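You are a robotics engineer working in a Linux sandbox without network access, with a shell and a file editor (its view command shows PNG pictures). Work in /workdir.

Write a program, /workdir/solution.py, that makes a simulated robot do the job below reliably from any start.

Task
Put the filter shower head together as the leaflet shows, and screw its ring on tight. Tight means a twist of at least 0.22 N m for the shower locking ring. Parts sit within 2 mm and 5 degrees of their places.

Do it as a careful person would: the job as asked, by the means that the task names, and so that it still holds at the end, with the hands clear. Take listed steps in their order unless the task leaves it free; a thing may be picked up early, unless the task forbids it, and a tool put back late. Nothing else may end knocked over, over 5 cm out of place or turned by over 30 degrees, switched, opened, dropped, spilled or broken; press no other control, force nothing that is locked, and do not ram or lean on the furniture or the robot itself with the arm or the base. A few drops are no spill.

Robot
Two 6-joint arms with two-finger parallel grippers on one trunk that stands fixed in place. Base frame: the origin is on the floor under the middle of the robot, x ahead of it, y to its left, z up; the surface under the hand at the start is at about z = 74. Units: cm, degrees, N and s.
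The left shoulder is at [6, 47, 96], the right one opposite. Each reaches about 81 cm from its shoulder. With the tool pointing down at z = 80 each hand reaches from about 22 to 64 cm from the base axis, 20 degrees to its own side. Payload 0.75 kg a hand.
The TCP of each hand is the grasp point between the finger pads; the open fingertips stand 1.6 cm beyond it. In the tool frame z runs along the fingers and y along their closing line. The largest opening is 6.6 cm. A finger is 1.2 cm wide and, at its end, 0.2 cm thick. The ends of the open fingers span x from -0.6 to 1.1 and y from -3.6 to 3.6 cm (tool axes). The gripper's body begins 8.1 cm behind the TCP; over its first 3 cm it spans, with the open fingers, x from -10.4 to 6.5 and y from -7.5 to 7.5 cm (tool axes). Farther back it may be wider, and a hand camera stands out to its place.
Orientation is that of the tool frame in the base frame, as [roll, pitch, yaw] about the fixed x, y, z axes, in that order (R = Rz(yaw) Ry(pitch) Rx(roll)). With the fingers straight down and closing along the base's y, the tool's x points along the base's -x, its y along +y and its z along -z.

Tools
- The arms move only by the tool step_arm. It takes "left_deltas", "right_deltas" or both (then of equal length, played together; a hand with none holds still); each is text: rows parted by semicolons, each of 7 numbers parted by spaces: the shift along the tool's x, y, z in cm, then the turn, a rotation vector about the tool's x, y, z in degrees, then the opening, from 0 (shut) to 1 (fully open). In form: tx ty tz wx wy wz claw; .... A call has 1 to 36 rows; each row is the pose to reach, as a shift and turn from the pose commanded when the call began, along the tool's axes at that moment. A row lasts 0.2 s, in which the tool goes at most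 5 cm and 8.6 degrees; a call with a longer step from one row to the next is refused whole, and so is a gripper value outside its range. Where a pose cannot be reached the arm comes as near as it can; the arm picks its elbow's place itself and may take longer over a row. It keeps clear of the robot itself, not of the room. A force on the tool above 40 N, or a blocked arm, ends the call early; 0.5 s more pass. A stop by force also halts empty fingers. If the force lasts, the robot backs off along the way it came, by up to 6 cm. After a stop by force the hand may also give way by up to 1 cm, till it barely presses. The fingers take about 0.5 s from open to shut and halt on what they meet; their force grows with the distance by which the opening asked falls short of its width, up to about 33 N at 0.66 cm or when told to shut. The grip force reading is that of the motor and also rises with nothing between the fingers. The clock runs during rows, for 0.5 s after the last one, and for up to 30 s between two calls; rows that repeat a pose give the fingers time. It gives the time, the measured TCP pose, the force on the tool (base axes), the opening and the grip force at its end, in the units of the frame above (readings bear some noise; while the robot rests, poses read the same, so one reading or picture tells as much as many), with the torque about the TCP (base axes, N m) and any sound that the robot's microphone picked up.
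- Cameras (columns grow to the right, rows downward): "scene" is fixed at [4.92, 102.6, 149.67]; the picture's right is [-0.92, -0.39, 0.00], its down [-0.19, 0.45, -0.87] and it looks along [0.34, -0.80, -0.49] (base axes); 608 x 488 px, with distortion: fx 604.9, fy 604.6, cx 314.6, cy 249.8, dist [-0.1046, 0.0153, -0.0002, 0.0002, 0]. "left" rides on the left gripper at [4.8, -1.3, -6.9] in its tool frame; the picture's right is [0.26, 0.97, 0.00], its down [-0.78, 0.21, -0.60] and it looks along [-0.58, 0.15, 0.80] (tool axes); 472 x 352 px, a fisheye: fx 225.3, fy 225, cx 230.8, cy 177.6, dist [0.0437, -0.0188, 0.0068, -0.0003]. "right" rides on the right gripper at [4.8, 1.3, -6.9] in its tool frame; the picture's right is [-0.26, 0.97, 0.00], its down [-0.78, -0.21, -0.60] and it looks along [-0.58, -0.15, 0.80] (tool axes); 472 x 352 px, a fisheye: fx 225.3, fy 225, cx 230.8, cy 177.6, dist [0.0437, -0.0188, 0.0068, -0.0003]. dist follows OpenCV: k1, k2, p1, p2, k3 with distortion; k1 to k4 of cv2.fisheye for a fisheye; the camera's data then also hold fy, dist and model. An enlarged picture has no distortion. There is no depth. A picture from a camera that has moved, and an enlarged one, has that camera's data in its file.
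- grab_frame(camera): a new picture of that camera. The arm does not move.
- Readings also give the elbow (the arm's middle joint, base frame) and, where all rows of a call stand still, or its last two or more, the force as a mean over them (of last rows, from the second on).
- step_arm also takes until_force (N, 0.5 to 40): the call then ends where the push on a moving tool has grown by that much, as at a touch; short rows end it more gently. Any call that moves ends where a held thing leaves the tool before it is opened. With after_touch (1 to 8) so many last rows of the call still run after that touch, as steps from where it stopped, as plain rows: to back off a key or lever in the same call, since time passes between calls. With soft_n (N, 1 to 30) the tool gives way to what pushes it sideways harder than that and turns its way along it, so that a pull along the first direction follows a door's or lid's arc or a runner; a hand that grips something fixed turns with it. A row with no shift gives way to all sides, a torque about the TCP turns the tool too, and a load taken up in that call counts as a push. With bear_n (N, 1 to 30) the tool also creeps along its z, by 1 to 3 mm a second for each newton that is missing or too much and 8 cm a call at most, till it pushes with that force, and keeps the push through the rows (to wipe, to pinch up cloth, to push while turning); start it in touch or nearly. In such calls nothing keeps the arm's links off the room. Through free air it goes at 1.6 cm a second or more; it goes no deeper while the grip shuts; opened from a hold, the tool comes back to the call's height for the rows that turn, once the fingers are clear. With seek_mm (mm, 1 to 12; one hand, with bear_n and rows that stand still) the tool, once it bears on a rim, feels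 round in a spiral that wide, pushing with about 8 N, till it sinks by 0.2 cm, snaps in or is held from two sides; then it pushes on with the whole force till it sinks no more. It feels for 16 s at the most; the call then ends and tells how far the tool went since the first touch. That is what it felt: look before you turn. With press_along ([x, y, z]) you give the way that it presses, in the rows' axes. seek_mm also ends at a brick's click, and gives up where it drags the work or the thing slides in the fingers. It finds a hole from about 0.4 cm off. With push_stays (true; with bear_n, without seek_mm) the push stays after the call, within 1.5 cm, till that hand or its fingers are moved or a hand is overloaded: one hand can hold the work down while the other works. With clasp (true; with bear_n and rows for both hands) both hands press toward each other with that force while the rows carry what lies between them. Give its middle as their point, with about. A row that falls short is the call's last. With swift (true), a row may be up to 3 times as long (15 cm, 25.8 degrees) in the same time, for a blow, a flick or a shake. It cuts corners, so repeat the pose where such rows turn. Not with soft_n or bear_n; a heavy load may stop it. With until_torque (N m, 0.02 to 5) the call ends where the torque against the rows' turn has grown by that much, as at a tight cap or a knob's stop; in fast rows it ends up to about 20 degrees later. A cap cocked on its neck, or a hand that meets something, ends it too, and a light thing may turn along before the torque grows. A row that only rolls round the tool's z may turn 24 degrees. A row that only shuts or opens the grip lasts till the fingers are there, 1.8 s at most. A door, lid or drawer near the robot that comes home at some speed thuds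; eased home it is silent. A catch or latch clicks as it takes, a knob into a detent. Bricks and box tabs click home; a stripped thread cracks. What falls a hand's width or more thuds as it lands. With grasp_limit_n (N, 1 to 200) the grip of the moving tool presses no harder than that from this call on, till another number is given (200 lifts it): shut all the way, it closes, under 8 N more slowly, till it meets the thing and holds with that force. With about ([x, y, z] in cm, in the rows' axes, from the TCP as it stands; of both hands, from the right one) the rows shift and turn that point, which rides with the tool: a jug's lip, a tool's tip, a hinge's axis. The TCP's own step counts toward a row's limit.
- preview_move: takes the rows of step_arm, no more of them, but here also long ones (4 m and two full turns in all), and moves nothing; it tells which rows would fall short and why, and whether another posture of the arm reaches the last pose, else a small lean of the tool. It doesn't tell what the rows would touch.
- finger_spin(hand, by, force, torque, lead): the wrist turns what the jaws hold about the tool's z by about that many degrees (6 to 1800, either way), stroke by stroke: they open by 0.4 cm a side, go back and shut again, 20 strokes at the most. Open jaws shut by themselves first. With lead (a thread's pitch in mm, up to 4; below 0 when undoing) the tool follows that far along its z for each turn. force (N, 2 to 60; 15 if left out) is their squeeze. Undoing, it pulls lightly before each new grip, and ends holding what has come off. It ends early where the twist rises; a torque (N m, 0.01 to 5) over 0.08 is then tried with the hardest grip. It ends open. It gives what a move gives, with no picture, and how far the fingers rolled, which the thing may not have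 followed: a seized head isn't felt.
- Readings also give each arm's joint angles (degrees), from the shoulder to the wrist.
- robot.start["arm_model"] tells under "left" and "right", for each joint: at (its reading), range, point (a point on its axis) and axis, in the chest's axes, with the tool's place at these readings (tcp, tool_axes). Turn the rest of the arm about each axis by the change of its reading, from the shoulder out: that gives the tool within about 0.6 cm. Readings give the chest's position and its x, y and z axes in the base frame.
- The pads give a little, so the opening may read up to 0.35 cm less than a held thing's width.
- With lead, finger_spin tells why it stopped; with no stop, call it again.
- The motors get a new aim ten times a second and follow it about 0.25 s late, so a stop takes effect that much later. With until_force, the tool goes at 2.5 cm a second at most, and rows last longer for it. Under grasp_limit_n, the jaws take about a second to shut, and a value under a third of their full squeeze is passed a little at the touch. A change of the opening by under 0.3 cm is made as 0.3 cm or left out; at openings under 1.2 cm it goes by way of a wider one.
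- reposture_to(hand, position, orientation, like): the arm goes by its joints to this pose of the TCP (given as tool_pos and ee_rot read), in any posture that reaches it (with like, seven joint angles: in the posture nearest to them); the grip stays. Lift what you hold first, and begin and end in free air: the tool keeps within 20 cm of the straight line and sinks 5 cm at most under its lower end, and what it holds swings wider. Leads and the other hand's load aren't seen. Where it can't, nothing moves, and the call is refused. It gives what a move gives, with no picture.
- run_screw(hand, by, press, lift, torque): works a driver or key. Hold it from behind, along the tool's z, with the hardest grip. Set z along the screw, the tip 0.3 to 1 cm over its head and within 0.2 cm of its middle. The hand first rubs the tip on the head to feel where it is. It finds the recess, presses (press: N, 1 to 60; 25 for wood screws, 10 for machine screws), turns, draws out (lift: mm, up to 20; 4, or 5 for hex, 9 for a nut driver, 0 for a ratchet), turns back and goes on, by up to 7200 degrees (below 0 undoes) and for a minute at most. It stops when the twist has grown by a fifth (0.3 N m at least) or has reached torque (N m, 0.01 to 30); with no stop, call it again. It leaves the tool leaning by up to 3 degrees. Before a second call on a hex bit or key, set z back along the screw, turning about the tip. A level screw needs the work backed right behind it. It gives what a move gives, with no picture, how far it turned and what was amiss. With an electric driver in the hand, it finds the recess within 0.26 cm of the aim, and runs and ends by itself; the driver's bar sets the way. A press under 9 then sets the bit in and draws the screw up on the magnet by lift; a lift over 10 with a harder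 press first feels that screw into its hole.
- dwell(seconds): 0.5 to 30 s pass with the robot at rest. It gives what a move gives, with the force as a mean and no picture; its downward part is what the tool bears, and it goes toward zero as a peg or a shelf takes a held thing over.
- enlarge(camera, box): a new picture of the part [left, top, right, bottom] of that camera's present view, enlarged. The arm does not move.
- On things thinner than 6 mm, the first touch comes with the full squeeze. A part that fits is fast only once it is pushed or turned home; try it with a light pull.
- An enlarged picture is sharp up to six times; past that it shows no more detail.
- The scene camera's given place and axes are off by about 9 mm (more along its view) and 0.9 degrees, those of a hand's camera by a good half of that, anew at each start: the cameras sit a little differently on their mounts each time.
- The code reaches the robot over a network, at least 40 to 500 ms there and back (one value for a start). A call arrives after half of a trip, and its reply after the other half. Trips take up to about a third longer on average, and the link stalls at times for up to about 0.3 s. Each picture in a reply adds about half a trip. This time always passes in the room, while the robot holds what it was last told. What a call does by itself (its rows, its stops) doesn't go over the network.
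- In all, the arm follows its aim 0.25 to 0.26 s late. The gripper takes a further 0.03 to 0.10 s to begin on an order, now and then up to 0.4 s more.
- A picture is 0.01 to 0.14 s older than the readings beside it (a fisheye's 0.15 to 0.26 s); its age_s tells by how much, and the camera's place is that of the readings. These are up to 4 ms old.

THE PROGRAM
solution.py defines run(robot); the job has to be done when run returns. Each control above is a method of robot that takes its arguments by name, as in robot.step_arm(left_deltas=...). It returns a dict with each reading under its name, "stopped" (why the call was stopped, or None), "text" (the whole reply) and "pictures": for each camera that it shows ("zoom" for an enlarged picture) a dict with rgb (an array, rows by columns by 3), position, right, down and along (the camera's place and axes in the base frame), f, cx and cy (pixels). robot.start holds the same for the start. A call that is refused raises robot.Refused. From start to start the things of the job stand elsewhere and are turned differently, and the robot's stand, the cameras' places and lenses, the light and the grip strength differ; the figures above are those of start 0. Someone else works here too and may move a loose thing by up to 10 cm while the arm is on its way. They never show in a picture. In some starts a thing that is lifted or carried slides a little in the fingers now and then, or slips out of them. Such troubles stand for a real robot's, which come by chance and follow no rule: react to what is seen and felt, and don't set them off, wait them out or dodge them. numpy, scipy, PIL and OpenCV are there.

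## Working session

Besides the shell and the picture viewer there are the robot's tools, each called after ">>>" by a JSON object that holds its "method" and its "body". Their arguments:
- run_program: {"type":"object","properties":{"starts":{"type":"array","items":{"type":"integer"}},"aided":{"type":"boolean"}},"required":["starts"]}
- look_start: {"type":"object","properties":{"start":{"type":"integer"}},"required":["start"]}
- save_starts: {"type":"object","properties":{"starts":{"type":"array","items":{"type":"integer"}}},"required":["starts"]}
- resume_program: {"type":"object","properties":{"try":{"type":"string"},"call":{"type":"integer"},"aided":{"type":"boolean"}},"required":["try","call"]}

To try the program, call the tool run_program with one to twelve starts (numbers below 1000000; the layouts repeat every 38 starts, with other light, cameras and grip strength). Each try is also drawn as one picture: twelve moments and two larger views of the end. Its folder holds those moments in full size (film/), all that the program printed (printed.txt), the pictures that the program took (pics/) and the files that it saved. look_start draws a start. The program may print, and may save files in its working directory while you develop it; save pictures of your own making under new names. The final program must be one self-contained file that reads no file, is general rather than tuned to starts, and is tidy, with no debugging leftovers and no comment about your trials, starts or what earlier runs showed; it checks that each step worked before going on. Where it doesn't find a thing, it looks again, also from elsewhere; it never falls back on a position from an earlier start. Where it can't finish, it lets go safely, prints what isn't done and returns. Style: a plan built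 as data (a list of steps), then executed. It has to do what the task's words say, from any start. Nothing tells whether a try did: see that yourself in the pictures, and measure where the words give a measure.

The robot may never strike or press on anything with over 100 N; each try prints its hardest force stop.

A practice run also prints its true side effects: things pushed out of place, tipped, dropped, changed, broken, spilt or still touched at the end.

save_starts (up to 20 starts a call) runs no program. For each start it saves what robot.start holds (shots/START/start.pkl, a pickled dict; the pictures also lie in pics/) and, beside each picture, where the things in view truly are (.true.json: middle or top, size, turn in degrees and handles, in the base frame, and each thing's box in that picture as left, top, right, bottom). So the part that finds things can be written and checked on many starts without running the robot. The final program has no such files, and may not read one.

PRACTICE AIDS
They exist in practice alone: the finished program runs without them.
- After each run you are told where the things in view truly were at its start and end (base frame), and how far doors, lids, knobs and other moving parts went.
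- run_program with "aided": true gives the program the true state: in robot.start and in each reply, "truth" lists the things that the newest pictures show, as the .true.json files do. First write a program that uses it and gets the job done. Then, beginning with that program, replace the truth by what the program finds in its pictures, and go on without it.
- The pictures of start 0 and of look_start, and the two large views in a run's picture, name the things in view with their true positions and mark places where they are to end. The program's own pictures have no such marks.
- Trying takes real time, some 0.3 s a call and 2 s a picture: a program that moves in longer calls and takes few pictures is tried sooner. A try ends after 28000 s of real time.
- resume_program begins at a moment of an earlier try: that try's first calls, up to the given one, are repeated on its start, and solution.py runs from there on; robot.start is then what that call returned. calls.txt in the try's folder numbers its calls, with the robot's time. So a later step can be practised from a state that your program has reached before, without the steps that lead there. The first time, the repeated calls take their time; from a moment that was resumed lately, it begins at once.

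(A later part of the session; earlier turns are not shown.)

```bash
cd /workdir && head -c 29000 src/e_job.py
```

```text
# ----------------------------------------------------------------- the job

TRAVEL_HEIGHT, CARRY_CLEARANCE = 87.0, 5.5
STROKE = 285.0
TIGHT_TWIST, TWIST_MARGIN = 0.22, 0.28
HOME_GAP = 0.52
PARKING = (28, 36, 98)
FINGER_CHECKS = ((42, 19, 104), (34, 26, 100), (46, 28, 96))
STATIONS = (((30, 16, 110), (46, 0)), ((30, 14, 104), (23, 2)), ((40, 20, 104), (55, 6)),
            ((26, 24, 104), (33, 14)), ((30, 12, 108), (44, -10)))


def own_side(arm, point):
    """A point that is given for the left arm, mirrored for the right one."""
    return np.array(point) * (1, np.sign(SHOULDER[arm.side][1]), 1)


def station(arm, place, target):
    """The hand at a place, turned so that its camera overlooks a target on the table."""
    place, target = own_side(arm, place), own_side(arm, (*target, BOARD_TOP))
    return stood(pose(place) @ turn("z", -15 * np.sign(place[1])) @ FINGERS_DOWN, unit(target - place))


@dataclass
class Load:
    arm: Arm
    name: str
    in_hand: np.ndarray
    troubles: int = 0


class Job:
    def __init__(self, robot):
        self.robot = robot
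        self.arms = [Arm(robot, side) for side in ("left", "right")]
        self.left, self.right = self.arms
        self.world = World(*self.arms)
        self.stations = list(STATIONS)
        self.load = None
        self.holder = None
        self.tight = False

    # -- moving about

    def other(self, arm):
        return self.left if arm is self.right else self.right

    def fly(self, arm, target, **options):
        """Go to the target over the top of everything."""
        here, way = arm.pose, []
        if apart(here, target) > 3 or norm(step_between(here, target)[3:]) > 20:
            way = [raised(T, TRAVEL_HEIGHT - T[2, 3]) for T in (here, target) if T[2, 3] < TRAVEL_HEIGHT - 0.5]
        arm.move(*way, target, **options)

    def park(self, arm):
        parked = pose(own_side(arm, PARKING)) @ FINGERS_DOWN
        if arm is not self.holder and apart(arm.pose, parked) > 5:
            self.fly(arm, parked)

    def travel(self, arm, target, **options):
        """Like fly, with the other hand out of the way."""
        self.park(self.other(arm))
        self.fly(arm, target, **options)

    # -- looking

    def measure(self, view, name, guess, spread, depths=(-1, 0, 1)):
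        """A thing's pose near a guess, and how well it fits."""
        world, possible = self.world, lambda T: self.world.can_lie(name, T)
        if name == "body":
            T, score = view.locate(world.shape(name), stood(guess), spread, (-1, 0, 1), (), 30, possible)
            return stood(T), score
        if "body" in world.things:
            view.cover = [(world.shape("body"), world.things["body"])]
        T, score = view.locate(SHAPES[name], stood(guess), spread, depths, (15, 30), 0, possible)
        return T, score * view.colours_fit(name, T)

    def lose(self, name, why):
        self.world.things.pop(name, None)
        return Trouble(why)

    def inspect(self, arm, name, spread):
        """Measure a thing anew from close by."""
        world, guess = self.world, self.world.things[name]
        T, score = self.measure(arm.view(guess[:3, 3], 3.4 + spread), name, guess, spread)
        if score < 0.35:
            raise self.lose(name, f"the {name} is not where it was")
        world.things[name] = T
        return T

    def inspect_body(self, arm):
        """Look the body over from above, cup and handle."""
        world = self.world
        self.travel(arm, world.viewpoint(arm, apply(world.things["body"], (-4, 0, 0)), 14), opening=FULL_OPENING)
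        cup = self.inspect(arm, "body", 3)
        world.things["body"], score = find_handle(arm.view(apply(cup, (-6, 0, HANDLE_AXIS)), 14), cup)
        if score < 0.25:
            raise self.lose("body", "the body's handle does not show")

    def missing(self):
        known = [*self.world.things, *self.world.seated] + ([self.load.name] if self.load else [])
        return [name for name in SHAPES if name not in known]

    def identify(self, arm, wide, spot):
        """See whether one of the missing things lies where the wide view shows a spot."""
        world, fits = self.world, []

        def above(height):
            return spot + (wide.eye - spot) * (height - spot[2]) / (wide.eye - spot)[2]

        if room_between(np.r_[above(BOARD_TOP + 1.5)[:2], 0][None], world.obstacles()) < 1:
            return
        view = arm.view(above(BOARD_TOP + 1.5), 6)
        for name in self.missing():
            guess = world.resting(name, above(world.ground(spot) - SHAPES[name].foot / 2))
            T, score = self.measure(view, name, guess, 2.5)
            if score > 0.4 and name == "body":
                T, handle = find_handle(wide, T)
                score = (score + 0.15) * (handle > 0.3)
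            fits.append((-score, name, T))
        cost, name, T = cheapest(fits)
        if -cost > 0.4:
            world.things[name] = T

    def look_in_cup(self, arm, name):
        """Look whether a part lies in or on the cup, and note it as seated if it is home."""
        world, cup = self.world, self.world.things["body"]
        for distance in (7, 10):
            self.travel(arm, world.viewpoint(arm, cup[:3, 3], distance), rest=3, opening=FULL_OPENING)
            T, score = self.measure(arm.view(cup[:3, 3], 5), name, raised(cup, HANDLING[name].seat), 2, range(-4, 1))
            if score > 0.35:
                world.things[name] = T
                if world.is_home(name):
                    del world.things[name]
                    world.seated[name] = HANDLING[name].seat
                    return

    # -- handling

    def choose(self, choice, arms, name):
        cost, arm, spin, tilt = choice(arms)
        if cost >= IMPOSSIBLE:
            raise self.lose(name, f"no hand can get at the {name}")
        return arm, spin, tilt

    def close_on(self, arm, name, tool):
        how = HANDLING[name]
        arm.move(backed(tool, 2.5), opening=how.approach)
        self.world.missed_grips.append((arm.side, tool))
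        if norm(arm.settle(tool, 0.12, pace=0.8)) > 0.6:
            raise Trouble(f"the fingers do not get down around the {name}")
        if not -0.45 < arm.grip(0, grasp_limit_n=how.squeeze) - how.width < 0.35:
            raise Trouble(f"the fingers missed the {name}")
        self.world.missed_grips.pop()

    def take_part(self, name):
        world = self.world
        arm, spin, tilt = self.choose(lambda arms: world.choose_grip(arms, name), self.arms, name)
        self.travel(arm, backed(grip_pose(name, world.things[name], spin, tilt), 8), opening=FULL_OPENING)
        T = self.inspect(arm, name, 3)
        _, spin, tilt = self.choose(lambda arms: world.choose_grip(arms, name), [arm], name)
        self.fly(arm, backed(grip_pose(name, T, spin, tilt), 3.5), rest=3)
        T = self.inspect(arm, name, 1)
        if angle(T[:3, 2], UP) < 5.5 and not world.in_cup(T):
            level = BOARD_TOP - SHAPES[name].foot
            T = arm.calibrate(T, level if inside_board(world.board, T[:3, 3]) > 2 else np.nan)
        self.close_on(arm, name, grip_pose(name, T, spin, tilt))
        self.load = Load(arm, name, inv(arm.pose) @ T)
        del world.things[name]
        arm.move(raised(arm.pose, 2.5), pace=0.6, rest=0, free=False)

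    def take_handle(self, grip, choice):
        """Grip the body by its handle; gives the arm."""
        world = self.world
        arm, _, _ = self.choose(choice, self.arms, "body")
        self.inspect_body(arm)
        _, spin, tilt = self.choose(choice, [arm], "body")
        self.fly(arm, backed(grip_pose(grip, world.things["body"], spin, tilt), 6), rest=3)
        view = arm.view(apply(world.things["body"], HANDLING[grip].tip), 9)
        body, score = view.snap(lambda T: handle_edges(T, view.eye), world.things["body"], (24, 16, 10, 6, 6),
                                np.array([5, 5, 1e6, 1e6, 1e6, 1e6]))
        if score < 0.25:
            raise self.lose("body", "the body is not where it was")
        world.things["body"] = body
        self.close_on(arm, grip, grip_pose(grip, body, spin, tilt))
        return arm

    def see_load(self):
        """Measure how the part sits in the hand; gives the view."""
        load = self.load
        arm, shape = load.arm, SHAPES[load.name]
        expected = arm.pose @ load.in_hand

        def between_pads(T):
            return (abs((T[:3, 3] - expected[:3, 3]) @ arm.pose[:3, :3]) < (1.1, 0.6, 1.1)).all()

        view = arm.view(apply(expected, (0, 0, -1)), 5.4)
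        T, score = view.locate(shape, expected, 1.0, (-0.5, 0, 0.5), (10, 20), 0, between_pads)
        if score < 0.42:
            raise Trouble(f"the {load.name} does not show in the hand")
        view.cover.append((shape, T))
        load.in_hand = inv(arm.pose) @ T
        return view

    def let_go(self, arm):
        """Open the fingers a little, but not so that they wedge in the cup, and rise."""
        if arm.claw == 0:
            arm.grip(min(arm.opening + 1.1, FULL_OPENING))
        if arm.opening < arm.claw * FULL_OPENING - 0.15:
            arm.grip(arm.opening - 0.3)
        if self.load and self.load.arm is arm:
            self.load = None
        if self.holder is arm:
            self.holder = None
        if arm.pose[2, 3] < TRAVEL_HEIGHT - 1:
            arm.move(raised(arm.pose, 3), pace=1.2, rest=0, free=False)
        arm.move(raised(arm.pose, max(TRAVEL_HEIGHT - arm.pose[2, 3], 1)), opening=FULL_OPENING)

    def put_down(self):
        """Set the load down on the board."""
        world, load = self.world, self.load
        arm, name = load.arm, load.name
        if name == "body":
            T = world.kept_free if world.kept_free is not None else world.things["body"]
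            self.park(self.other(arm))
            arm.move(raised(arm.pose, T[2, 3] + CARRY_CLEARANCE - (arm.pose @ load.in_hand)[2, 3]), pace=0.6, free=False)
            arm.move(raised(T, CARRY_CLEARANCE) @ inv(load.in_hand), pace=1.5)
        else:
            cost, T = world.put_aside(arm, name, load.in_hand, world.free_places(name))
            if cost >= IMPOSSIBLE:
                raise Trouble(f"there is no place to set the {name} down")
            self.travel(arm, raised(T, 2.5) @ inv(load.in_hand), rest=3)
            with suppress(Trouble):
                self.see_load()
            T = pose(T[:3, 3], stood(arm.pose @ load.in_hand)[:3, :3])
        arm.move(T @ inv(load.in_hand), pace=0.5, rest=3, free=False)
        world.things[name] = T
        self.let_go(arm)

    def sight_cup(self, spread):
        """Measure the load and the cup in one picture."""
        cup, score = self.measure(self.see_load(), "body", self.world.things["body"], spread)
        if score < 0.25:
            raise self.lose("body", "the body is not where it was")
        self.world.things["body"] = cup

    def insert(self):
        """Bring the held part to where it can be let go; tells whether that can be done as it is held."""
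        world, load = self.world, self.load
        arm, name = load.arm, load.name
        entry = max([0, *world.seated.values()]) - SHAPES[name].foot - HANDLING[name].release
        for clearance, spread in ((4.2, 2.5), (2.8, 0.8), (0.3, 0)):
            cost, T = world.put_in(arm, name, load.in_hand, slack=6)
            if cost >= IMPOSSIBLE:
                return False
            tool = T @ inv(load.in_hand)
            if spread:
                self.travel(arm, raised(tool, entry + clearance), rest=3)
                self.sight_cup(spread)
        arm.settle(raised(tool, entry + clearance), 0.06, pace=0.8)
        for depth, pace in ((0.9, 0.15), (1.5, 0.2), (entry, 0.3)):
            if 0 < depth <= entry:
                target = raised(tool, entry - depth)
                if arm.move(target, pace=pace, free=False)[2] < -0.5:
                    arm.stir()
                if arm.pose[2, 3] > target[2, 3] + 0.65:
                    raise Trouble(f"the {name} does not go in")
        return True

    def see_ring(self, guess, spread):
        """Measure the ring on the cup with the right camera; gives its pose and its height over the plate."""
        view = self.right.view(guess[:3, 3], 3.4 + spread)
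        ring, score = view.locate(SHAPES["ring"], stood(guess), spread, (-1, 0, 1), (), 30)
        if score < 0.35:
            del self.world.seated["ring"]
            raise Trouble("the ring does not show on the body")
        gap = ring_gap(view, stood(ring))
        self.world.seated["ring"] = HANDLING["plate"].seat + gap
        return stood(ring), gap

    def grip_ring(self, ring):
        """Close the right hand on the ring, with its wrist wound back; gives the ring's pose."""
        arm = self.right
        _, spin = cheapest((abs(arm.solve(grip_pose("ring", ring, spin, 0))[5] + STROKE / 2), spin)
                           for spin in range(0, 360, 5))
        self.fly(arm, backed(grip_pose("ring", ring, spin, 0), 4), rest=3, opening=FULL_OPENING)
        ring = pose(self.see_ring(ring, 2)[0][:3, 3], ring[:3, :3])
        self.close_on(arm, "ring", grip_pose("ring", ring, spin, 0))
        return ring

    def tighten(self):
        """Wind the wrist up degree by degree; tells whether the ring comes to bear the twist."""
        arm = self.right
        arm.grip(0, grasp_limit_n=33)
        for _ in range(15):
            arm.roll(1, 2)
            if arm.torque[2] > TIGHT_TWIST + TWIST_MARGIN:
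                return True
        return False

    # -- the steps; each does nothing if it is done already

    def find_board(self):
        """Calibrate both cameras on the fingers, and both arms on the board."""
        if self.world.board is not None:
            return
        seen = []
        for arm in sorted(self.arms, key=lambda arm: abs(arm.pose[1, 3])):
            for place in FINGER_CHECKS:
                self.fly(arm, pose(own_side(arm, place)) @ FINGERS_DOWN, opening=FULL_OPENING)
                if arm.calibrate_camera():
                    break
            else:
                raise Trouble(f"the {arm.side} camera does not show the fingers clearly")
        for arm in self.arms:
            for place, target in STATIONS:
                self.fly(arm, station(arm, place, target))
                board, score = find_board(arm.wide_view())
                if score > 0.65:
                    break
            else:
                raise Trouble("the work board is not in sight")
            seen.append(arm.calibrate(board, BOARD_TOP))
        middle = np.mean(seen, axis=0)[:2, 3]
        ahead = np.mean([arm.calibrate(board, BOARD_TOP, middle) for arm, board in zip(self.arms, seen)], axis=0)[:2, 0]
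        self.world.board = shift(*middle, BOARD_TOP) @ turn("z", np.degrees(np.arctan2(ahead[1], ahead[0])))

    def find_things(self):
        """Look for whatever is missing from one place after another; failing that, all parts are sought anew."""
        free = [arm for arm in self.arms[::-1] if not (self.load and self.load.arm is arm)]
        for (place, target), arm in product(self.stations, free):
            if not self.missing():
                return
            if self.load:
                self.park(self.load.arm)
            self.fly(arm, station(arm, place, target))
            wide = arm.wide_view()
            for spot in find_spots(wide, self.world.board):
                if self.missing():
                    self.identify(arm, wide, spot)
        if "body" in self.world.things and len(self.missing()) == 1 and not self.load:
            self.look_in_cup(self.right, self.missing()[0])
        missing = self.missing()
        if missing:
            self.stations.append(self.stations.pop(0))
            self.world.things = {name: T for name, T in self.world.things.items() if name == "body"}
            raise Trouble("not found: " + ", ".join(missing))

    def lay_body(self):
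        """Lay the body where the right hand can turn the ring while the left one holds the handle."""
        world = self.world
        if self.load and self.load.name == "body":
            self.put_down()
        if self.tight or world.body_lies_well():
            world.kept_free = None
            return
        if self.load:
            self.put_down()
        cost, target = world.choose_lie()
        if cost >= IMPOSSIBLE:
            raise Trouble("the body cannot be brought within reach of both hands")
        world.kept_free = target
        for name in world.in_the_way(target):
            self.take_part(name)
            self.put_down()
        arm = self.take_handle("body", lambda arms: world.choose_carry(arms, target))
        self.load = Load(arm, "body", inv(arm.pose) @ world.things["body"])
        self.put_down()
        world.kept_free = None
        self.inspect_body(arm)
        if not world.body_lies_well():
            raise Trouble("the body did not come to lie where it should")

    def fit(self, name):
        """Put a part into the cup, by way of another grip if need be."""
        for _ in range(3):
            if name in self.world.seated:
                return
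            if self.load and (self.load.name != name or self.load.troubles > 2):
                self.put_down()
            if not self.load:
                self.take_part(name)
            arm = self.load.arm
            if self.insert():
                self.let_go(arm)
                self.look_in_cup(arm, name)
                if name not in self.world.seated:
                    raise Trouble(f"the {name} is not seated")
            else:
                self.put_down()
        if name not in self.world.seated:
            raise Trouble(f"no grip on the {name} lets it be put in")

    def screw_ring(self):
        """Hold the handle with the left hand and turn the ring with the right one till it is tight."""
        world, arm = self.world, self.right
        if self.tight:
            return
        self.holder = self.take_handle("handle", lambda arms: world.choose_hold(world.things["body"]))
        ring = raised(world.things["body"], world.seated["ring"])
        for _ in range(8):
            ring = self.grip_ring(ring)
            arm.move(raised(arm.pose, -0.4), free=False)
            if arm.roll(STROKE, 35, until_torque=0.3) or arm.torque[2] > 0.4:
                if self.see_ring(ring, 1)[1] > HOME_GAP:
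                    arm.roll(-60, 8)
                elif self.tighten():
                    self.tight = True
                    return
            self.let_go(arm)
        raise Trouble("the ring does not come tight")

    def clear_hands(self):
        for arm in self.arms[::-1]:
            if arm.pose[2, 3] < TRAVEL_HEIGHT + 2:
                self.let_go(arm)
        for arm in self.arms[::-1]:
            self.park(arm)

    # -- after trouble

    def recover(self):
        """Bring both hands up, and forget a load that has left the fingers."""
        for arm in self.arms[::-1]:
            if self.load and self.load.arm is arm:
                if abs(arm.grip(0) - HANDLING[self.load.name].width) < 0.5:
                    self.load.troubles += 1
                    arm.move(raised(arm.pose, excess(TRAVEL_HEIGHT + 1 - arm.pose[2, 3])), pace=1.5)
                    continue
                self.world.things.pop(self.load.name, None)
            elif arm.pose[2, 3] > TRAVEL_HEIGHT + 2:
                continue
            self.let_go(arm)

    def give_up(self):
        """Set down what is held and take the hands clear, as far as that can be done."""
        for action in (self.recover, lambda: self.load and self.put_down(), self.clear_hands):
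            with suppress(Trouble, self.robot.Refused):
                action()


# ---------------------------------------------------------------- the plan

PLAN = [
    ("find the work board", Job.find_board),
    ("find the body and the parts", Job.find_things),
    ("lay the body within reach", Job.lay_body),
    ("put the strainer in", Job.fit, "strainer"),
    ("put the filter in", Job.fit, "filter"),
    ("put the seal in", Job.fit, "seal"),
    ("put the spray plate on", Job.fit, "plate"),
    ("put the locking ring on", Job.fit, "ring"),
    ("screw the ring tight", Job.screw_ring),
    ("take the hands clear", Job.clear_hands),
]
TRIES = 8


def run(robot):
    job = Job(robot)
    failures = [0] * len(PLAN)
    while max(failures) < TRIES:
        index = 0
        try:
            if any(failures):
                job.recover()
            for index, (_, action, *arguments) in enumerate(PLAN):
                action(job, *arguments)
            return
        except (Trouble, robot.Refused) as trouble:
            failures[index] += 1
            print(f"Could not {PLAN[index][0]}: {trouble}")
    job.give_up()
    print("Not done:", "; ".join(step[0] for step in PLAN[index:-1]))
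```

```bash
cd /workdir && tail -c +29001 src/e_job.py
```

```text
(no output)
```

```bash
cd /workdir && cat src/z_dev.py xs5.py tr.sh mk.py; ls runs | tail -20
```

```text
# ======== development only
import pickle, time, traceback
class Recorder:
    def __init__(s, robot):
        s._r = robot; s.Refused = robot.Refused; s.start = robot.start; s.log = []; s.notes = []; s.states = {}; s.clock = robot.start['clock']; s.out = open('trace.txt', 'w')
    def __getattr__(s, name):
        def call(**k):
            r = getattr(s._r, name)(**k)
            s.log.append((name, k, r)); s.clock = r.get('clock', s.clock)
            if r.get('stopped') or name not in ('step_arm', 'enlarge'): s.say(name, r['text'][:420].replace('\n', ' | ') if name != 'step_arm' else r['stopped'])
            return r
        return call
    def say(s, *a):
        s.out.write(f'{len(s.log) - 1:3d} {s.clock:6.1f} ' + ' '.join(str(np.round(x, 2)) if isinstance(x, (np.ndarray, float)) else str(x) for x in a) + '\n'); s.out.flush()
    def note(s, kind, **k):
        s.notes.append((len(s.log) - 1, kind, k))
    def save(s):
        pickle.dump((s.start, s.log), open('log.pkl', 'wb'))
        pickle.dump(s.notes, open('notes.pkl', 'wb')); pickle.dump(s.states, open('states.pkl', 'wb')); s.out.close()
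def truth(rec):
    th = {t['name'].split()[-1]: t for t in rec.start['truth']}
    out = {}
    for k in SHAPES:
        if k not in th: continue
        t = th[k]; s = SHAPES[k]; T = pose(t['centre']) @ shift(z=-(s.top + s.foot) / 2)
        if k == 'body': T = T @ turn('z', t['yaw']) @ shift(7.6)
        out[k] = T
    b = th['board']
    return out, shift(*b['centre'][:2], BOARD_TOP) @ turn('z', (b['yaw'] + 45) % 90 - 45)
RESUME = None
def snapshot(job):
    arms = [{k: (dict(v, rgb=np.zeros(v['rgb'].shape[:2] + (0,))) if k == 'lens' else v) for k, v in vars(a).items() if k != 'robot'} for a in job.arms]
    return pickle.dumps(dict(arms=arms, world={k: v for k, v in vars(job.world).items() if k not in ('left', 'right')},
        load=job.load and (job.load.arm.side, job.load.name, job.load.in_hand), holder=job.holder and job.holder.side,
        job={k: v for k, v in vars(job).items() if k not in ('robot', 'arms', 'left', 'right', 'world', 'load', 'holder')}))
def restore(job, blob):
    s = pickle.loads(blob); job.arms = [Arm.__new__(Arm), Arm.__new__(Arm)]; job.left, job.right = job.arms
    for a, d in zip(job.arms, s['arms']): vars(a).update(d, robot=job.robot)
    job.world.left, job.world.right = job.arms; vars(job.world).update(s['world']); vars(job).update(s['job'])
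    job.load = s['load'] and Load(getattr(job, s['load'][0]), *s['load'][1:]); job.holder = s['holder'] and getattr(job, s['holder'])
def instrument(rec):
    np.set_printoptions(suppress=True, linewidth=200)
    def wrap(cls, name, after):
        f = getattr(cls, name)
        def g(*a, **k):
            r = f(*a, **k); after(r, *a, **k); return r
        setattr(cls, name, g)
    def nm(shape): return next((k for k, v in SHAPES.items() if v.circles == shape.circles), 'stack')
    def located(r, v, shape, guess, *a, **k):
        rec.note('fit', name=nm(shape), shape=(shape.circles, shape.solids), T=r[0], q=r[1], camera=v.camera, guess=guess, free=np.packbits(v.free), cover=[((c.circles, c.solids), T) for c, T in v.cover], pic=getattr(v, 'pic', None), tool=getattr(v, 'tool', None))
        rec.say('   fit', nm(shape), float(r[1]), r[0][:3, 3], np.degrees(r[0][:2, 2]).round(1), 'moved', r[0][:3, 3] - guess[:3, 3])
    wrap(View, 'locate', located)
    def looked(v, arm, box):
        v.pic = len(rec.log) - 1; v.tool = arm.pose; rec.note('look', side=arm.side, joints=arm.joints, error=arm.error, mount=arm.mount, opening=arm.opening)
    wrap(Arm, 'look', looked)
    wrap(Arm, 'move', lambda r, arm, *t, **k: rec.say('      move', arm.side[0], t[-1][:3, 3].round(1), 'miss', r, 'q', arm.joints.round(0), '' if k.get('free', True) else rec.log[-1][2][arm.side + '_contact_force']))
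    wrap(Arm, 'grip', lambda r, arm, o, **k: rec.say('   grip', arm.side, float(o), '->', r, rec.log[-1][2][arm.side + '_grip_force']))
    wrap(Arm, 'calibrate', lambda r, arm, *a: rec.say('   calib', arm.side, arm.error, r[:3, 3], np.degrees(r[:2, 2]).round(1)))
    wrap(Job, 'see_load', lambda r, job: rec.say('   held', job.load.name, job.load.in_hand[:3, 3], np.degrees(job.load.in_hand[:2, 2]).round(1)))
    wrap(Arm, 'calibrate_camera', lambda r, arm: rec.say('mount', arm.side, r, arm.mount[:3, 3]))
    wrap(Job, 'choose', lambda r, job, c, arms, name: rec.say('choose', name, r[0].side, r[1:]))
    wrap(World, 'choose_lie', lambda r, w: rec.say('LIE', float(r[0]), r[1][:3, 3], float(np.degrees(np.arctan2(r[1][1, 0], r[1][0, 0]))), w.in_the_way(r[1])))
    wrap(Job, 'look_in_cup', lambda r, job, arm, name: (rec.say('SEAT', name, name in job.world.seated), told(rec)))
    wrap(Job, 'put_down', lambda r, job: rec.say('PUTDOWN'))
    wrap(Job, 'find_things', lambda r, job: rec.say('FOUND', {k: T[:3, 3].round(1).tolist() for k, T in job.world.things.items()}))
    def gw(name, after):
        f = globals()[name]
        def g(*a, **k):
            r = f(*a, **k); after(r, *a, **k); return r
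        globals()[name] = g
    gw('find_handle', lambda r, v, cup: (rec.say('   handle', float(r[1]), float(np.degrees(np.arctan2(r[0][1, 0], r[0][0, 0])))), rec.note('handle', pic=v.pic, camera=v.camera, T=r[0], q=r[1], free=np.packbits(v.free), cover=[])))
    gw('find_board', lambda r, v: rec.say('   board', float(r[1]), r[0][:3, 3], np.degrees(r[0][:2, 2]).round(1)))
    gw('find_spots', lambda r, v, b: rec.note('spots', pic=v.pic, camera=v.camera, board=b, spots=r, free=np.packbits(v.free), cover=[]))
    f0 = View.snap
    def snap(v, e, T, reaches, *a):
        r = f0(v, e, T, reaches, *a)
        if reaches[0] == 24: rec.say('   hsnap', float(r[1]), r[0][:3, 3] - T[:3, 3])
        return r
    View.snap = snap
    J = []
    def born(r, job, robot):
        J.append(job)
        if RESUME: restore(job, RESUME)
    wrap(Job, '__init__', born)
    def staged(title, action):
        def g(job, *a):
            n = len(rec.log); rec.states.setdefault(n, snapshot(job)); r = action(job, *a)
            if len(rec.log) > n: rec.say('DONE', title, 'from call', n)
            return r
        return g
    PLAN[:] = [(t, staged(t, f), *a) for t, f, *a in PLAN]
    def sighted(r, job, spread):
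        r = inv(job.world.things['body']) @ job.load.arm.pose @ job.load.in_hand
        rec.say('ALIGN', job.load.name, r[:3, 3], float(angle(r[:3, 2], UP)), told(rec, job.load.name))
    wrap(Job, 'sight_cup', sighted)
    wrap(Arm, 'stir', lambda r, arm: rec.say('STIR', arm.pose[:3, 3]))
    wrap(Job, 'see_ring', lambda r, job, *a: rec.say('RING', r[0][:3, 3], float(r[1]), 'in hand', (inv(job.right.pose) @ r[0])[:3, 3], told(rec, 'ring')))
    wrap(Arm, 'roll', lambda r, arm, d, *a, **k: rec.say('ROLL', d, r, arm.joints[5].round(1), arm.torque, arm.opening, rec.log[-1][2]['right_contact_force']))
    def gripped(r, arm, o, **k):
        job = J[0]
        if o > 0 and job.load and job.load.arm is arm and job.world.in_cup(arm.pose @ job.load.in_hand) and 'truth' in rec.start:
            arm.view(job.world.things['body'][:3, 3], 5); rec.say('OPENED', told(rec, job.load.name))
    wrap(Arm, 'grip', gripped)
    def settled(r, arm, *a, **k):
        job = J[0]
        if job.load and job.load.arm is arm and 'truth' in rec.start:
            keep = job.load.in_hand, job.world.things['body']; rec.say('LOW', r)
            try: job.sight_cup(0.5)
            except Trouble: pass
            job.load.in_hand, job.world.things['body'] = keep
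    wrap(Arm, 'settle', settled)
    def tr(s, why): Exception.__init__(s, why); rec.say('TROUBLE', why)
    Trouble.__init__ = tr
def told(rec, only=None):
    for n, k, r in rec.log[::-1]:
        if r.get('pictures') and r.get('truth'):
            s = ' '.join('%s%s/%s/%s/%s' % (t['name'].split()[-1][:2], t['centre'][:2], t['tilt'], t['foot_top_z'][1], int(t['yaw'])) for t in r['truth'] if t['name'].split()[-1] in ((only, 'body') if only else SHAPES))
            return s if only else rec.say('TRUTH', s)
_run = run
def run(robot):
    if RESUME and 'pictures' in robot.start:
        for d, side in zip(pickle.loads(RESUME)['arms'], ('left', 'right')): robot.start['pictures'].setdefault(side, d['lens'])
    rec = Recorder(robot); instrument(rec)
    try: _run(rec)
    except Exception: print(traceback.format_exc()[-700:])
    rec.save()

# ---- fault injection
done = set()
def once(k):
    if k in done: return False
    done.add(k); return True
_run2 = run
def run(robot):
    x = [t for t in robot.start['truth'] if 'board' in t['name']][0]['centre'][0]
    mode = 'drop' if x > 42 else 'lose'
    ins, sc, sr, blw, lie = Job.insert, Job.sight_cup, Job.see_ring, World.body_lies_well, World.lie
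    def insert(job):
        if mode == 'drop' and once(job.load.name):
            arm = job.load.arm; d = job.world.things['body'][:3, 3] - arm.pose[:3, 3]; d[2] = 0
            T = raised(arm.pose, TRAVEL_HEIGHT - arm.pose[2, 3])
            arm.move(T, pose(0.25 * d) @ T); arm.grip(FULL_OPENING); arm.grip(0); print('dropped', job.load.name)
            raise Trouble('injected drop')
        return ins(job)
    def sight_cup(job, spread):
        if mode == 'lose' and job.load.name in ('filter', 'plate') and once(job.load.name):
            if job.load.name == 'plate': job.world.old = job.world.things['body']
            raise job.lose('body', 'injected loss')
        return sc(job, spread)
    def bad(w, body, slack=0):
        return IMPOSSIBLE if hasattr(w, 'old') and apart(body, w.old) < 2.2 and 'plate' not in w.seated else lie(w, body, slack)
    def see_ring(job, guess, spread):
        if mode == 'lose' and job.world.seated['ring'] < 1.35 and once('ring'):
            del job.world.seated['ring']; raise Trouble('injected ring loss')
        return sr(job, guess, spread)
    Job.insert, Job.sight_cup, Job.see_ring, World.lie = insert, sight_cup, see_ring, bad
    _run2(robot)
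#!/bin/bash
# tr.sh run lo hi pattern
awk -v a=$2 -v b=$3 '$1>=a && $1<=b' runs/$1/trace.txt | grep -E "${4:-.}" | cut -c1-${5:-150}
"""mk.py [run call [extra.py]] : dev build, optionally resuming from a saved state"""
import sys,glob,pickle,base64,zlib
s=''.join(open(f).read() for f in sorted(glob.glob('src/[a-z]_*.py')))
if len(sys.argv)>2:
    b=pickle.load(open(f'runs/{sys.argv[1]}/states.pkl','rb'))[int(sys.argv[2])]
    s+=f"\nimport base64,zlib\nRESUME = zlib.decompress(base64.b64decode({base64.b64encode(zlib.compress(b))!r}))\n"
    for f in sys.argv[3:]: s+=open(f).read()
open('solution.py','w').write(s)
023_start1
023_start10
023_start12
023_start16
023_start4
023_start6
023_start8
023_start9
024_start12
024_start19
024_start2
024_start38
024_start41
024_start45
024_start51
024_start56
025_start40
025_start44
025_start48
025_start57
```

```bash
cd /workdir && for s in 57 48 40; do echo == $s; grep -n "TROUBLE\|INJECT\|DONE" runs/025_start$s/trace.txt | cut -c1-200 | head -40; done
```

```text
== 57
13:  7    9.8 DONE find the work board from call 0
52: 34   33.7 DONE find the body and the parts from call 8
79: 56   69.0 DONE lay the body within reach from call 35
94: 68   94.0 TROUBLE injected drop
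100: 74  100.7 DONE find the body and the parts from call 72
143:101  142.5 DONE put the strainer in from call 75
159:113  166.7 TROUBLE injected drop
165:119  173.3 DONE find the body and the parts from call 117
212:150  220.4 DONE put the filter in from call 120
228:163  254.2 TROUBLE injected drop
234:170  270.1 DONE find the body and the parts from call 167
274:194  304.6 TROUBLE the seal is not seated
314:219  341.0 DONE put the seal in from call 195
331:232  370.3 TROUBLE injected drop
338:239  378.4 DONE find the body and the parts from call 237
376:261  410.3 DONE put the spray plate on from call 240
391:272  429.9 TROUBLE injected drop
397:278  437.2 DONE find the body and the parts from call 276
443:308  484.9 TROUBLE the ring is not seated
446:311  488.4 DONE find the body and the parts from call 309
458:320  510.6 TROUBLE the fingers do not get down around the ring
475:333  533.9 TROUBLE the ring does not show in the hand
508:353  561.8 DONE put the locking ring on from call 336
533:375  608.5 TROUBLE the ring does not show on the body
597:446  682.8 TROUBLE not found: ring
658:514  745.9 TROUBLE not found: ring
674:533  763.2 DONE find the body and the parts from call 515
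679:536  773.1 TROUBLE the ring is not where it was
697:557  796.7 DONE find the body and the parts from call 539
702:560  803.6 TROUBLE the ring is not where it was
764:629  868.7 TROUBLE not found: ring
824:696  928.4 TROUBLE not found: ring
876:757  978.5 DONE find the body and the parts from call 697
881:760  985.8 TROUBLE the ring is not where it was
941:827 1049.7 TROUBLE not found: ring
1002:895 1115.0 TROUBLE not found: ring
1028:926 1143.6 DONE find the body and the parts from call 896
1033:929 1153.2 TROUBLE the ring is not where it was
== 48
13:  7    9.2 DONE find the work board from call 0
37: 15   10.7 DONE find the body and the parts from call 8
61: 34   45.7 DONE lay the body within reach from call 16
102: 59   82.7 DONE put the strainer in from call 35
115: 68   98.2 TROUBLE injected loss
122: 74  105.9 DONE find the body and the parts from call 71
151: 90  130.1 DONE put the filter in from call 75
193:116  166.1 DONE put the seal in from call 91
207:126  185.4 TROUBLE injected loss
214:132  193.8 DONE find the body and the parts from call 129
246:157  230.5 DONE lay the body within reach from call 133
282:177  255.5 DONE put the spray plate on from call 158
328:207  301.0 DONE put the locking ring on from call 178
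375:252  416.0 TROUBLE injected ring loss
408:291  456.5 DONE find the body and the parts from call 258
416:296  470.3 TROUBLE the ring is not where it was
454:341  514.8 DONE find the body and the parts from call 299
462:346  529.2 TROUBLE the ring is not where it was
497:387  562.3 DONE find the body and the parts from call 349
502:390  570.4 TROUBLE the ring is not where it was
537:431  607.0 DONE find the body and the parts from call 393
542:434  614.9 TROUBLE the ring is not where it was
579:477  651.6 DONE find the body and the parts from call 437
584:480  659.7 TROUBLE the ring is not where it was
617:519  695.2 DONE find the body and the parts from call 483
625:524  709.6 TROUBLE the ring is not where it was
661:566  743.2 DONE find the body and the parts from call 527
666:569  751.3 TROUBLE the ring is not where it was
698:607  785.2 DONE find the body and the parts from call 572
706:612  798.6 TROUBLE the ring is not where it was
== 40
13:  7    9.3 DONE find the work board from call 0
37: 15   10.8 DONE find the body and the parts from call 8
84: 46   68.8 DONE put the strainer in from call 16
98: 56   87.8 TROUBLE the left arm was stopped: stopped in row 5 (left hand): the held thing left the tool; the commanded pose is now the measured one
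104: 62   94.0 DONE find the body and the parts from call 60
119: 73  112.1 TROUBLE injected loss
126: 79  120.4 DONE find the body and the parts from call 76
156: 96  147.0 DONE put the filter in from call 80
201:125  187.3 DONE put the seal in from call 97
215:136  206.7 TROUBLE injected loss
222:142  215.0 DONE find the body and the parts from call 139
257:170  262.1 DONE lay the body within reach from call 143
302:199  302.6 TROUBLE the plate is not seated
340:222  330.4 DONE put the spray plate on from call 200
379:245  361.0 DONE put the locking ring on from call 223
417:281  449.7 TROUBLE injected ring loss
450:321  492.9 DONE find the body and the parts from call 287
467:333  511.0 TROUBLE the body is not where it was
492:362  532.9 TROUBLE not found: body
516:390  553.4 TROUBLE not found: body
541:419  571.2 TROUBLE not found: body
563:445  590.5 TROUBLE not found: body
584:470  608.6 TROUBLE not found: body
608:498  626.6 TROUBLE not found: body
632:526  646.3 TROUBLE not found: body
657:555  663.9 TROUBLE not found: body
663:560  674.5 TROUBLE the ring does not show in the hand
```

```bash
cd /workdir && ./tr.sh 025_start57 278 376 . 210
```

```text
278  437.2    fit ring 0.65 [39.04 -6.95 77.38] [0.4 0.6] moved [-0.29 -0.38  0.22]
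278  437.2 DONE find the body and the parts from call 276
278  437.2 choose ring right (90, 0)
279  442.4       move r [39.1 -6.7 85.7] miss [0.35 0.31 1.24] q [ 50.  41.  69.   0.  75. -40.] 
280  442.4    fit ring 0.64 [39.13 -6.6  77.44] [0.8 0.5] moved [0.09 0.35 0.06]
280  442.4 choose ring right (90, 0)
281  444.8       move r [39.2 -6.4 81.2] miss [-0.11 -0.22 -0.03] q [ 50.  45.  69.   1.  69. -41.] 
282  444.8    fit ring 0.64 [39.15 -6.56 77.4 ] [0.4 0.5] moved [ 0.02  0.04 -0.04]
282  444.8    calib right [ 0.58 -0.11  0.23 -0.59 -2.2   1.09] [39.16 -6.56 77.36] [0.4 0.4]
283  446.8       move r [39.2 -6.4 80.2] miss [-0.08 -0.   -0.08] q [ 50.  45.  70.   1.  67. -40.] 
284  448.9       move r [39.2 -6.4 77.7] miss [ 0.01 -0.    0.06] q [ 50.  48.  70.   1.  65. -40.] 
285  450.6    grip right 0.0 -> 5.61 19.1
286  452.3       move r [39.1 -6.5 79.9] miss [-0.02 -0.11 -0.1 ] q [ 50.  46.  69.   1.  68. -40.] [10.9, 13.7, -6.1]
287  455.2       move r [36.1 -0.8 86.8] miss [-0.07  0.15 -0.03] q [56. 46. 55.  1. 82.  1.] 
288  455.2    fit ring 0.79 [36.16 -1.01 86.7 ] [ 0.1 -0.1] moved [-0.03  0.12 -0.05]
288  455.2    held ring [ 0.02 -0.    0.12] [0.6 0.1]
288  455.2    fit stack 0.65 [36.18 -0.99 79.91] [-0.3 -0.1] moved [ 0.05 -0.01 -0.04]
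288  455.2 ALIGN ring [ 0.02 -0.02  6.78] 0.15 bo[34.8, 6.4]/0/79.8/-81 ri[35.9, -1.1]/1/86.5/141
289  457.4       move r [36.2 -1.  85.4] miss [-0.09 -0.18 -0.04] q [56. 47. 55.  1. 80.  2.] 
290  457.4    fit ring 0.77 [36.27 -0.81 85.32] [-0.2 -0. ] moved [-0.   -0.    0.01]
290  457.4    held ring [ 0.03 -0.01  0.11] [0.5 0.1]
290  457.4    fit stack 0.65 [36.17 -0.94 79.94] [-0.4 -0.2] moved [-0.01  0.04  0.03]
290  457.4 ALIGN ring [-0.11  0.12  5.38] 0.18 bo[34.8, 6.4]/0/79.8/-81 ri[36.0, -1.0]/1/85.1/142
291  460.3       move r [36.2 -0.9 82.9] miss [ 0.07 -0.01 -0.09] q [56. 48. 58.  1. 76.  2.] 
292  461.6       move r [36.2 -0.9 83. ] miss [0.08 0.09 0.2 ] q [56. 48. 58.  0. 76.  2.] 
293  462.9       move r [36.2 -0.9 82.8] miss [0.09 0.09 0.05] q [56. 49. 58.  0. 76.  2.] 
294  464.2       move r [36.2 -0.9 82.8] miss [-0.01 -0.05  0.11] q [56. 49. 58.  0. 76.  2.] 
295  465.7       move r [36.2 -0.9 82.9] miss [ 0.04  0.05 -0.06] q [56. 49. 58.  1. 76.  2.] 
296  467.0       move r [36.2 -0.9 83. ] miss [-0.1  -0.12 -0.16] q [56. 49. 57.  1. 76.  1.] 
296  467.0 LOW [-0.1  -0.12 -0.22]
297  467.0    fit ring 0.65 [36.27 -0.83 83.01] [-0.3 -0.7] moved [ 0.   -0.   -0.02]
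297  467.0    held ring [ 0.03 -0.01  0.13] [0.8 0. ]
297  467.0    fit stack 0.68 [36.23 -0.95 79.91] [-0.2 -0. ] moved [ 0.07 -0.   -0.03]
297  467.0 ALIGN ring [-0.12  0.05  3.09] 0.75 bo[34.8, 6.4]/0/79.8/-81 ri[36.0, -1.0]/1/82.9/142
298  470.9       move r [36.2 -0.9 81.7] miss [-0.27 -0.25 -0.81] q [56. 49. 58.  1. 75.  1.] [0.7, 2.5, 9.1]
299  475.2 STIR [36.43 -0.85 81.93]
300  476.7       move r [36.2 -0.9 81.6] miss [-0.21 -0.04 -0.38] q [56. 49. 58.  1. 75.  2.] [-10.4, -17.1, 3.3]
301  478.1    grip right 6.6 -> 6.6 0.0
302  478.1 OPENED bo[35.1, 6.3]/0/79.8/-83 ri[42.5, 3.4]/180/77.1/128
303  479.8       move r [36.2 -0.8 84.7] miss [-0.02  0.02  0.41] q [56. 48. 56.  1. 79.  2.] [-0.1, -1.2, -7.7]
304  481.1       move r [36.2 -0.8 87. ] miss [0.01 0.08 0.51] q [56. 47. 54.  1. 82.  2.] 
305  482.6       move r [36.2 -0.9 86.9] miss [-0.07  0.01 -0.04] q [56. 46. 55.  1. 82. -1.] 
306  482.6    fit ring 0.34 [35.87 -1.57 82.39] [-0.8 -0.9] moved [-0.3  -0.62  0.9 ]
307  484.9       move r [36.2 -0.9 89.9] miss [-0.08  0.17 -0.16] q [56. 44. 52.  0. 86. -1.] 
308  484.9    fit ring 0.34 [35.78 -1.68 83.39] [-0.9 -0.5] moved [-0.39 -0.74  1.89]
308  484.9 SEAT ring False
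308  484.9 TRUTH bo[35.1, 6.3]/0/79.8/-83 st[36.1, -1.3]/0/77.7/24 fi[36.0, -1.3]/0/79.5/-2 se[36.1, -1.2]/0/80.1/-56 pl[36.1, -1.2]/0/81.5/-129 ri[42.5, 3.4]/180/77.1/128
308  484.9 TROUBLE the ring is not seated
309  488.4       move r [ 30. -16. 110.] miss [ 0.12  0.31 -0.51] q [ 54. -15. 104.  -5.  59.  41.] 
311  488.4    fit ring 0.43 [42.42  3.26 77.35] [-0.3 -0.3] moved [-0.32 -0.41  0.19]
311  488.4 DONE find the body and the parts from call 309
311  488.4 choose ring left (0, 0)
312  492.4       move r [ 28. -36.  98.] miss [ 0.46 -0.54  0.11] q [ 28. -19. 125.   1.  77.  27.] 
313  495.9       move l [42.5  3.2 85.6] miss [ 0.05 -0.3   1.29] q [-50.  53.  46.   1.  82. -49.] 
314  495.9    fit ring 0.47 [42.05  3.18 76.01] [-28.4  -5.3] moved [-0.37 -0.08 -1.34]
314  495.9 choose ring left (195, 10)
315  503.0       move l [40.8  3.  79.7] miss [-0.17 -0.03 -0.43] q [-58.  47.  70.  23.  57.  96.] 
316  503.0    fit ring 0.38 [42.32  3.38 75.99] [-4.4 -5.3] moved [ 0.26  0.2  -0.02]
317  505.6       move l [42.6  3.3 78.9] miss [-0.33  0.03  0.07] q [-49.  63.  37.  -2.  85. 116.] 
318  507.6       move l [42.4  3.4 76.4] miss [-0.22  0.2  -0.6 ] q [-49.  64.  39.  -2.  81. 116.] 
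319  509.1       move l [42.4  3.4 76.4] miss [-0.19  0.18 -0.6 ] q [-49.  63.  41.  -2.  80. 116.] 
320  510.6       move l [42.4  3.4 76.4] miss [-0.19  0.18 -0.58] q [-49.  63.  41.  -2.  80. 116.] 
320  510.6 TROUBLE the fingers do not get down around the ring
321  511.9       move l [42.6  3.2 80. ] miss [ 0.41 -0.19  2.04] q [-49.  63.  39.  -2.  84. 116.] [16.5, -19.6, -5.9]
322  513.6       move l [42.2  3.4 87. ] miss [ 0.72 -0.29  2.26] q [-50.  59.  34.  -2.  95. 115.] 
322  513.6 choose ring left (225, 0)
323  516.5       move l [41.6  2.5 84.2] miss [-0.06  0.05 -0.14] q [-54.  54.  44.   7.  83.  81.] 
324  516.5    fit ring 0.47 [41.96  4.34 77.07] [-4.8 24.9] moved [-0.35  0.96  1.09]
324  516.5 choose ring left (315, 0)
325  522.3       move l [41.8  5.9 80.5] miss [-0.12 -0.01 -0.5 ] q [-43.  37.  90. -27.  35.  20.] 
326  522.3    fit ring 0.4 [42.    4.05 77.15] [-0.5  0.9] moved [ 0.04 -0.29  0.08]
326  522.3    calib left [-0.33  0.14 -0.4  -0.06  0.42 -2.19] [41.86  3.96 77.12] [-0.3  0.8]
327  524.9       move l [42.   3.9 79.9] miss [-0.06 -0.08  0.14] q [-50.  53.  56.  -0.  71.  -5.] 
328  526.8       move l [42.   3.9 77.4] miss [0.12 0.1  0.1 ] q [-50.  55.  57.  -0.  67.  -5.] 
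329  528.0       move l [42.   3.9 77.3] miss [0.   0.   0.05] q [-50.  55.  57.  -0.  67.  -5.] 
330  529.7    grip left 0.0 -> 5.79 19.1
331  531.4       move l [42.1  3.9 79.8] miss [-0.09 -0.    0.39] q [-50.  53.  57.   1.  69.  -6.] [7.7, -8.0, -7.0]
332  533.9       move l [36.4 -1.  86.9] miss [-0.32  0.08  0.26] q [-57.  51.  46.   1.  82.  -5.] 
333  533.9    fit ring 0.38 [36.24 -0.96 85.57] [ 2.7 -7.2] moved [-0.25  0.07 -0.88]
333  533.9 TROUBLE the ring does not show in the hand
334  535.7    grip left 0.0 -> 5.79 19.6
335  537.0       move l [36.7 -1.1 88. ] miss [0.03 0.08 0.  ] q [-58.  51.  43.   1.  86.  -5.] 
336  538.5       move l [36.4 -1.  86.9] miss [-0.06 -0.14  0.27] q [-57.  51.  46.   1.  83.  -5.] 
337  538.5    fit ring 0.43 [36.   -0.73 85.38] [ 0.3 -7.7] moved [-0.22  0.07 -1.05]
337  538.5    held ring [ 0.35 -0.26  1.2 ] [-5.8 -3.9]
337  538.5    fit stack 0.57 [35.89 -1.37 79.8 ] [0.  0.2] moved [-0.28 -0.42 -0.14]
337  538.5 ALIGN ring [-0.61  0.21  5.58] 7.72 bo[35.1, 6.2]/0/79.8/-83 ri[36.6, -0.6]/179/86.6/116
338  541.0       move l [36.3 -1.3 86.4] miss [ 0.18 -0.01 -0.1 ] q [-57.  45.  58.  -3.  71.  -3.] 
339  541.0    fit ring 0.49 [36.1  -1.48 84.59] [-1.5  8.3] moved [ 0.4  -0.11 -0.67]
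339  541.0    held ring [0.09 0.03 1.88] [1.6 0.1]
339  541.0    fit stack 0.58 [35.91 -1.4  79.68] [-0.1  0.1] moved [ 0.02 -0.03 -0.12]
339  541.0 ALIGN ring [0.1  0.18 4.91] 8.49 bo[35.1, 6.2]/0/79.8/-83 ri[36.3, -1.2]/174/86.8/117
340  545.3       move l [35.8 -1.5 84.4] miss [ 0.1  -0.06 -0.13] q [-59.  52.  48.   2.  80.  69.] 
341  546.6       move l [35.8 -1.5 84.5] miss [-0.12  0.22  0.08] q [-59.  52.  48.   2.  79.  69.] 
342  547.9       move l [35.8 -1.5 84.5] miss [ 0.05 -0.03  0.06] q [-59.  52.  48.   2.  80.  69.] 
342  547.9 LOW [ 0.05 -0.03  0.01]
343  547.9    fit ring 0.53 [35.87 -1.32 82.58] [-1.7 -0.4] moved [-0.    0.04  0.05]
343  547.9    held ring [ 0.12 -0.    1.83] [ 0.5 -0.7]
343  547.9    fit stack 0.58 [35.96 -1.33 79.75] [-0.1 -0.1] moved [0.05 0.07 0.07]
343  547.9 ALIGN ring [-0.02 -0.08  2.84] 1.79 bo[35.1, 6.2]/0/79.8/-83 ri[36.0, -1.2]/178/84.5/45
344  551.4       move l [35.8 -1.5 83.2] miss [ 0.07 -0.28  0.06] q [-59.  53.  49.   2.  79.  69.] [-4.4, 6.7, 2.1]
345  552.9       move l [35.8 -1.5 83.1] miss [-0.03  0.01 -0.13] q [-59.  53.  49.   2.  78.  69.] [3.4, -3.7, 2.3]
346  554.6    grip left 6.6 -> 6.6 0.0
347  554.6 OPENED bo[35.1, 6.2]/0/79.8/-83 ri[36.1, -1.2]/180/82.3/44
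348  556.2       move l [35.8 -1.4 86.1] miss [ 0.16 -0.28  0.3 ] q [-59.  51.  47.   2.  83.  69.] [0.2, -0.9, -6.5]
349  557.5       move l [35.7 -1.1 87. ] miss [ 0.04 -0.14  0.06] q [-59.  50.  47.   2.  84.  69.] 
350  559.3       move l [35.9 -1.4 86.7] miss [-0.13  0.09 -0.49] q [-58.  51.  45.  -0.  83.  62.] 
351  559.3    fit ring 0.41 [35.88 -1.33 82.32] [ 0.  -0.5] moved [-0.03  0.07  1.1 ]
352  561.8       move l [35.9 -1.4 89.7] miss [ 0.47 -0.03  0.5 ] q [-58.  50.  42.   0.  88.  62.] 
353  561.8    fit ring 0.45 [35.86 -1.31 80.95] [ 2.6 -2.3] moved [-0.05  0.09 -0.28]
353  561.8 SEAT ring True
353  561.8 TRUTH bo[35.1, 6.2]/0/79.8/-83 st[36.1, -1.3]/0/77.7/24 fi[36.0, -1.3]/0/79.5/-2 se[36.1, -1.2]/0/80.1/-56 pl[36.1, -1.2]/0/81.5/-129 ri[36.1, -1.2]/180/82.3/44
353  561.8 DONE put the locking ring on from call 336
353  561.8 choose body left (180, -30)
354  564.1       move l [35.3  2.5 93.7] miss [-0.12 -0.2   0.07] q [-56.  38.  57.   0.  85.  62.] 
355  564.1    fit stack 0.38 [35.85 -1.34 79.05] [0.  0.1] moved [-0.06  0.06 -0.63]
356  564.1    handle 0.67 -83.25
356  564.1 choose body left (180, -30)
358  576.4       move l [33.7 16.6 81.9] miss [-0.11  0.13 -0.52] q [-37.  17. 124. -55.  26. -85.] 
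359  576.4    hsnap 0.71 [0.04 0.   0.  ]
360  578.2       move l [34.  14.9 78.9] miss [-0.19  0.12  0.02] q [-39.  24. 121. -62.  23. -79.] 
361  580.3       move l [34.1 13.6 76.7] miss [-0.07  0.02 -0.01] q [-41.  29. 119. -65.  21. -76.] 
362  581.8    grip left 0.0 -> 2.61 32.7
364  593.2       move r [35.8 -1.4 84.9] miss [-0.34  0.58  0.13] q [  56.   45.   61.   -0.   76. -141.] 
365  593.2    fit ring 0.48 [36.51 -1.15 81.12] [0.1 0.1] moved [0.61 0.19 0.52]
365  593.2 RING [36.51 -1.15 81.12] 0.4 in hand [ 0.62 -0.7   3.64] bo[35.2, 6.1]/0/79.8/-84 ri[36.1, -1.4]/180/82.3/44
366  594.9       move r [36.4 -1.2 83.9] miss [ 0.14 -0.05  0.06] q [  56.   48.   58.    1.   77. -141.] 
367  596.9       move r [36.4 -1.2 81.4] miss [-0.09 -0.17 -0.25] q [  56.   49.   59.    1.   74. -142.] 
368  598.2       move r [36.4 -1.2 81.7] miss [0.07 0.14 0.4 ] q [  56.   49.   60.    1.   74. -141.] 
369  599.5       move r [36.4 -1.2 81.3] miss [-0.03 -0.01  0.1 ] q [  56.   49.   60.    1.   73. -142.] 
370  601.0       move r [36.4 -1.2 81.4] miss [0.05 0.14 0.03] q [  56.   49.   59.    0.   74. -141.] 
371  602.3       move r [36.4 -1.2 81.4] miss [ 0.03 -0.08 -0.04] q [  56.   49.   59.    0.   74. -141.] 
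372  604.0    grip right 0.0 -> 5.61 18.9
373  605.3       move r [36.4 -1.  81.1] miss [-0.11 -0.03 -0.32] q [  56.   49.   60.    0.   73. -141.] [1.7, 0.1, 10.6]
374  608.5 step_arm stopped in row 9 (right hand): the torque grew by the amount asked; the commanded pose is now the measured one
374  608.5 ROLL 285.0 stopped in row 9 (right hand): the torque grew by the amount asked; the commanded pose is now the measured one -85.8 [-0.15  0.22 -0.1 ] 5.61 [-0.8, -1.7, 0.5]
375  608.5    fit ring 0.22 [36.68 -0.7  79.84] [ 0. -0.] moved [ 0.17  0.45 -1.29]
375  608.5 TROUBLE the ring does not show on the body
376  610.3    grip right 6.6 -> 6.6 0.0
```

```bash
cd /workdir && ./tr.sh 025_start40 275 365 . 200 | grep -v "move" | head -70;  ./tr.sh 025_start48 250 298 . 200 | grep -v move
```

```text
276  436.0 ROLL 285.0 None 141.0 [-0.02 -0.18  0.11] 5.81 [-2.7, -4.7, 7.8]
277  437.4    grip right 6.6 -> 6.61 0.0
281  449.7 TROUBLE injected ring loss
284  453.5    grip left 3.75 -> 3.74 0.0
321  492.9 DONE find the body and the parts from call 287
321  492.9 choose ring left (300, 0)
324  499.1 choose ring left (300, 0)
330  507.8    grip left 0.0 -> 5.8 20.1
333  511.0    held ring [ 0.45 -0.01  0.18] [18.7 -0.7]
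333  511.0 TROUBLE the body is not where it was
334  512.9    grip left 0.0 -> 5.78 19.2
362  532.9 TROUBLE not found: body
363  536.3    grip left 0.0 -> 5.63 20.2
252  416.0 TROUBLE injected ring loss
255  419.8    grip left 3.74 -> 3.72 0.1
291  456.5 DONE find the body and the parts from call 258
291  456.5 choose ring left (210, 30)
294  464.4 choose ring left (120, 10)
296  470.3 TROUBLE the ring is not where it was
```

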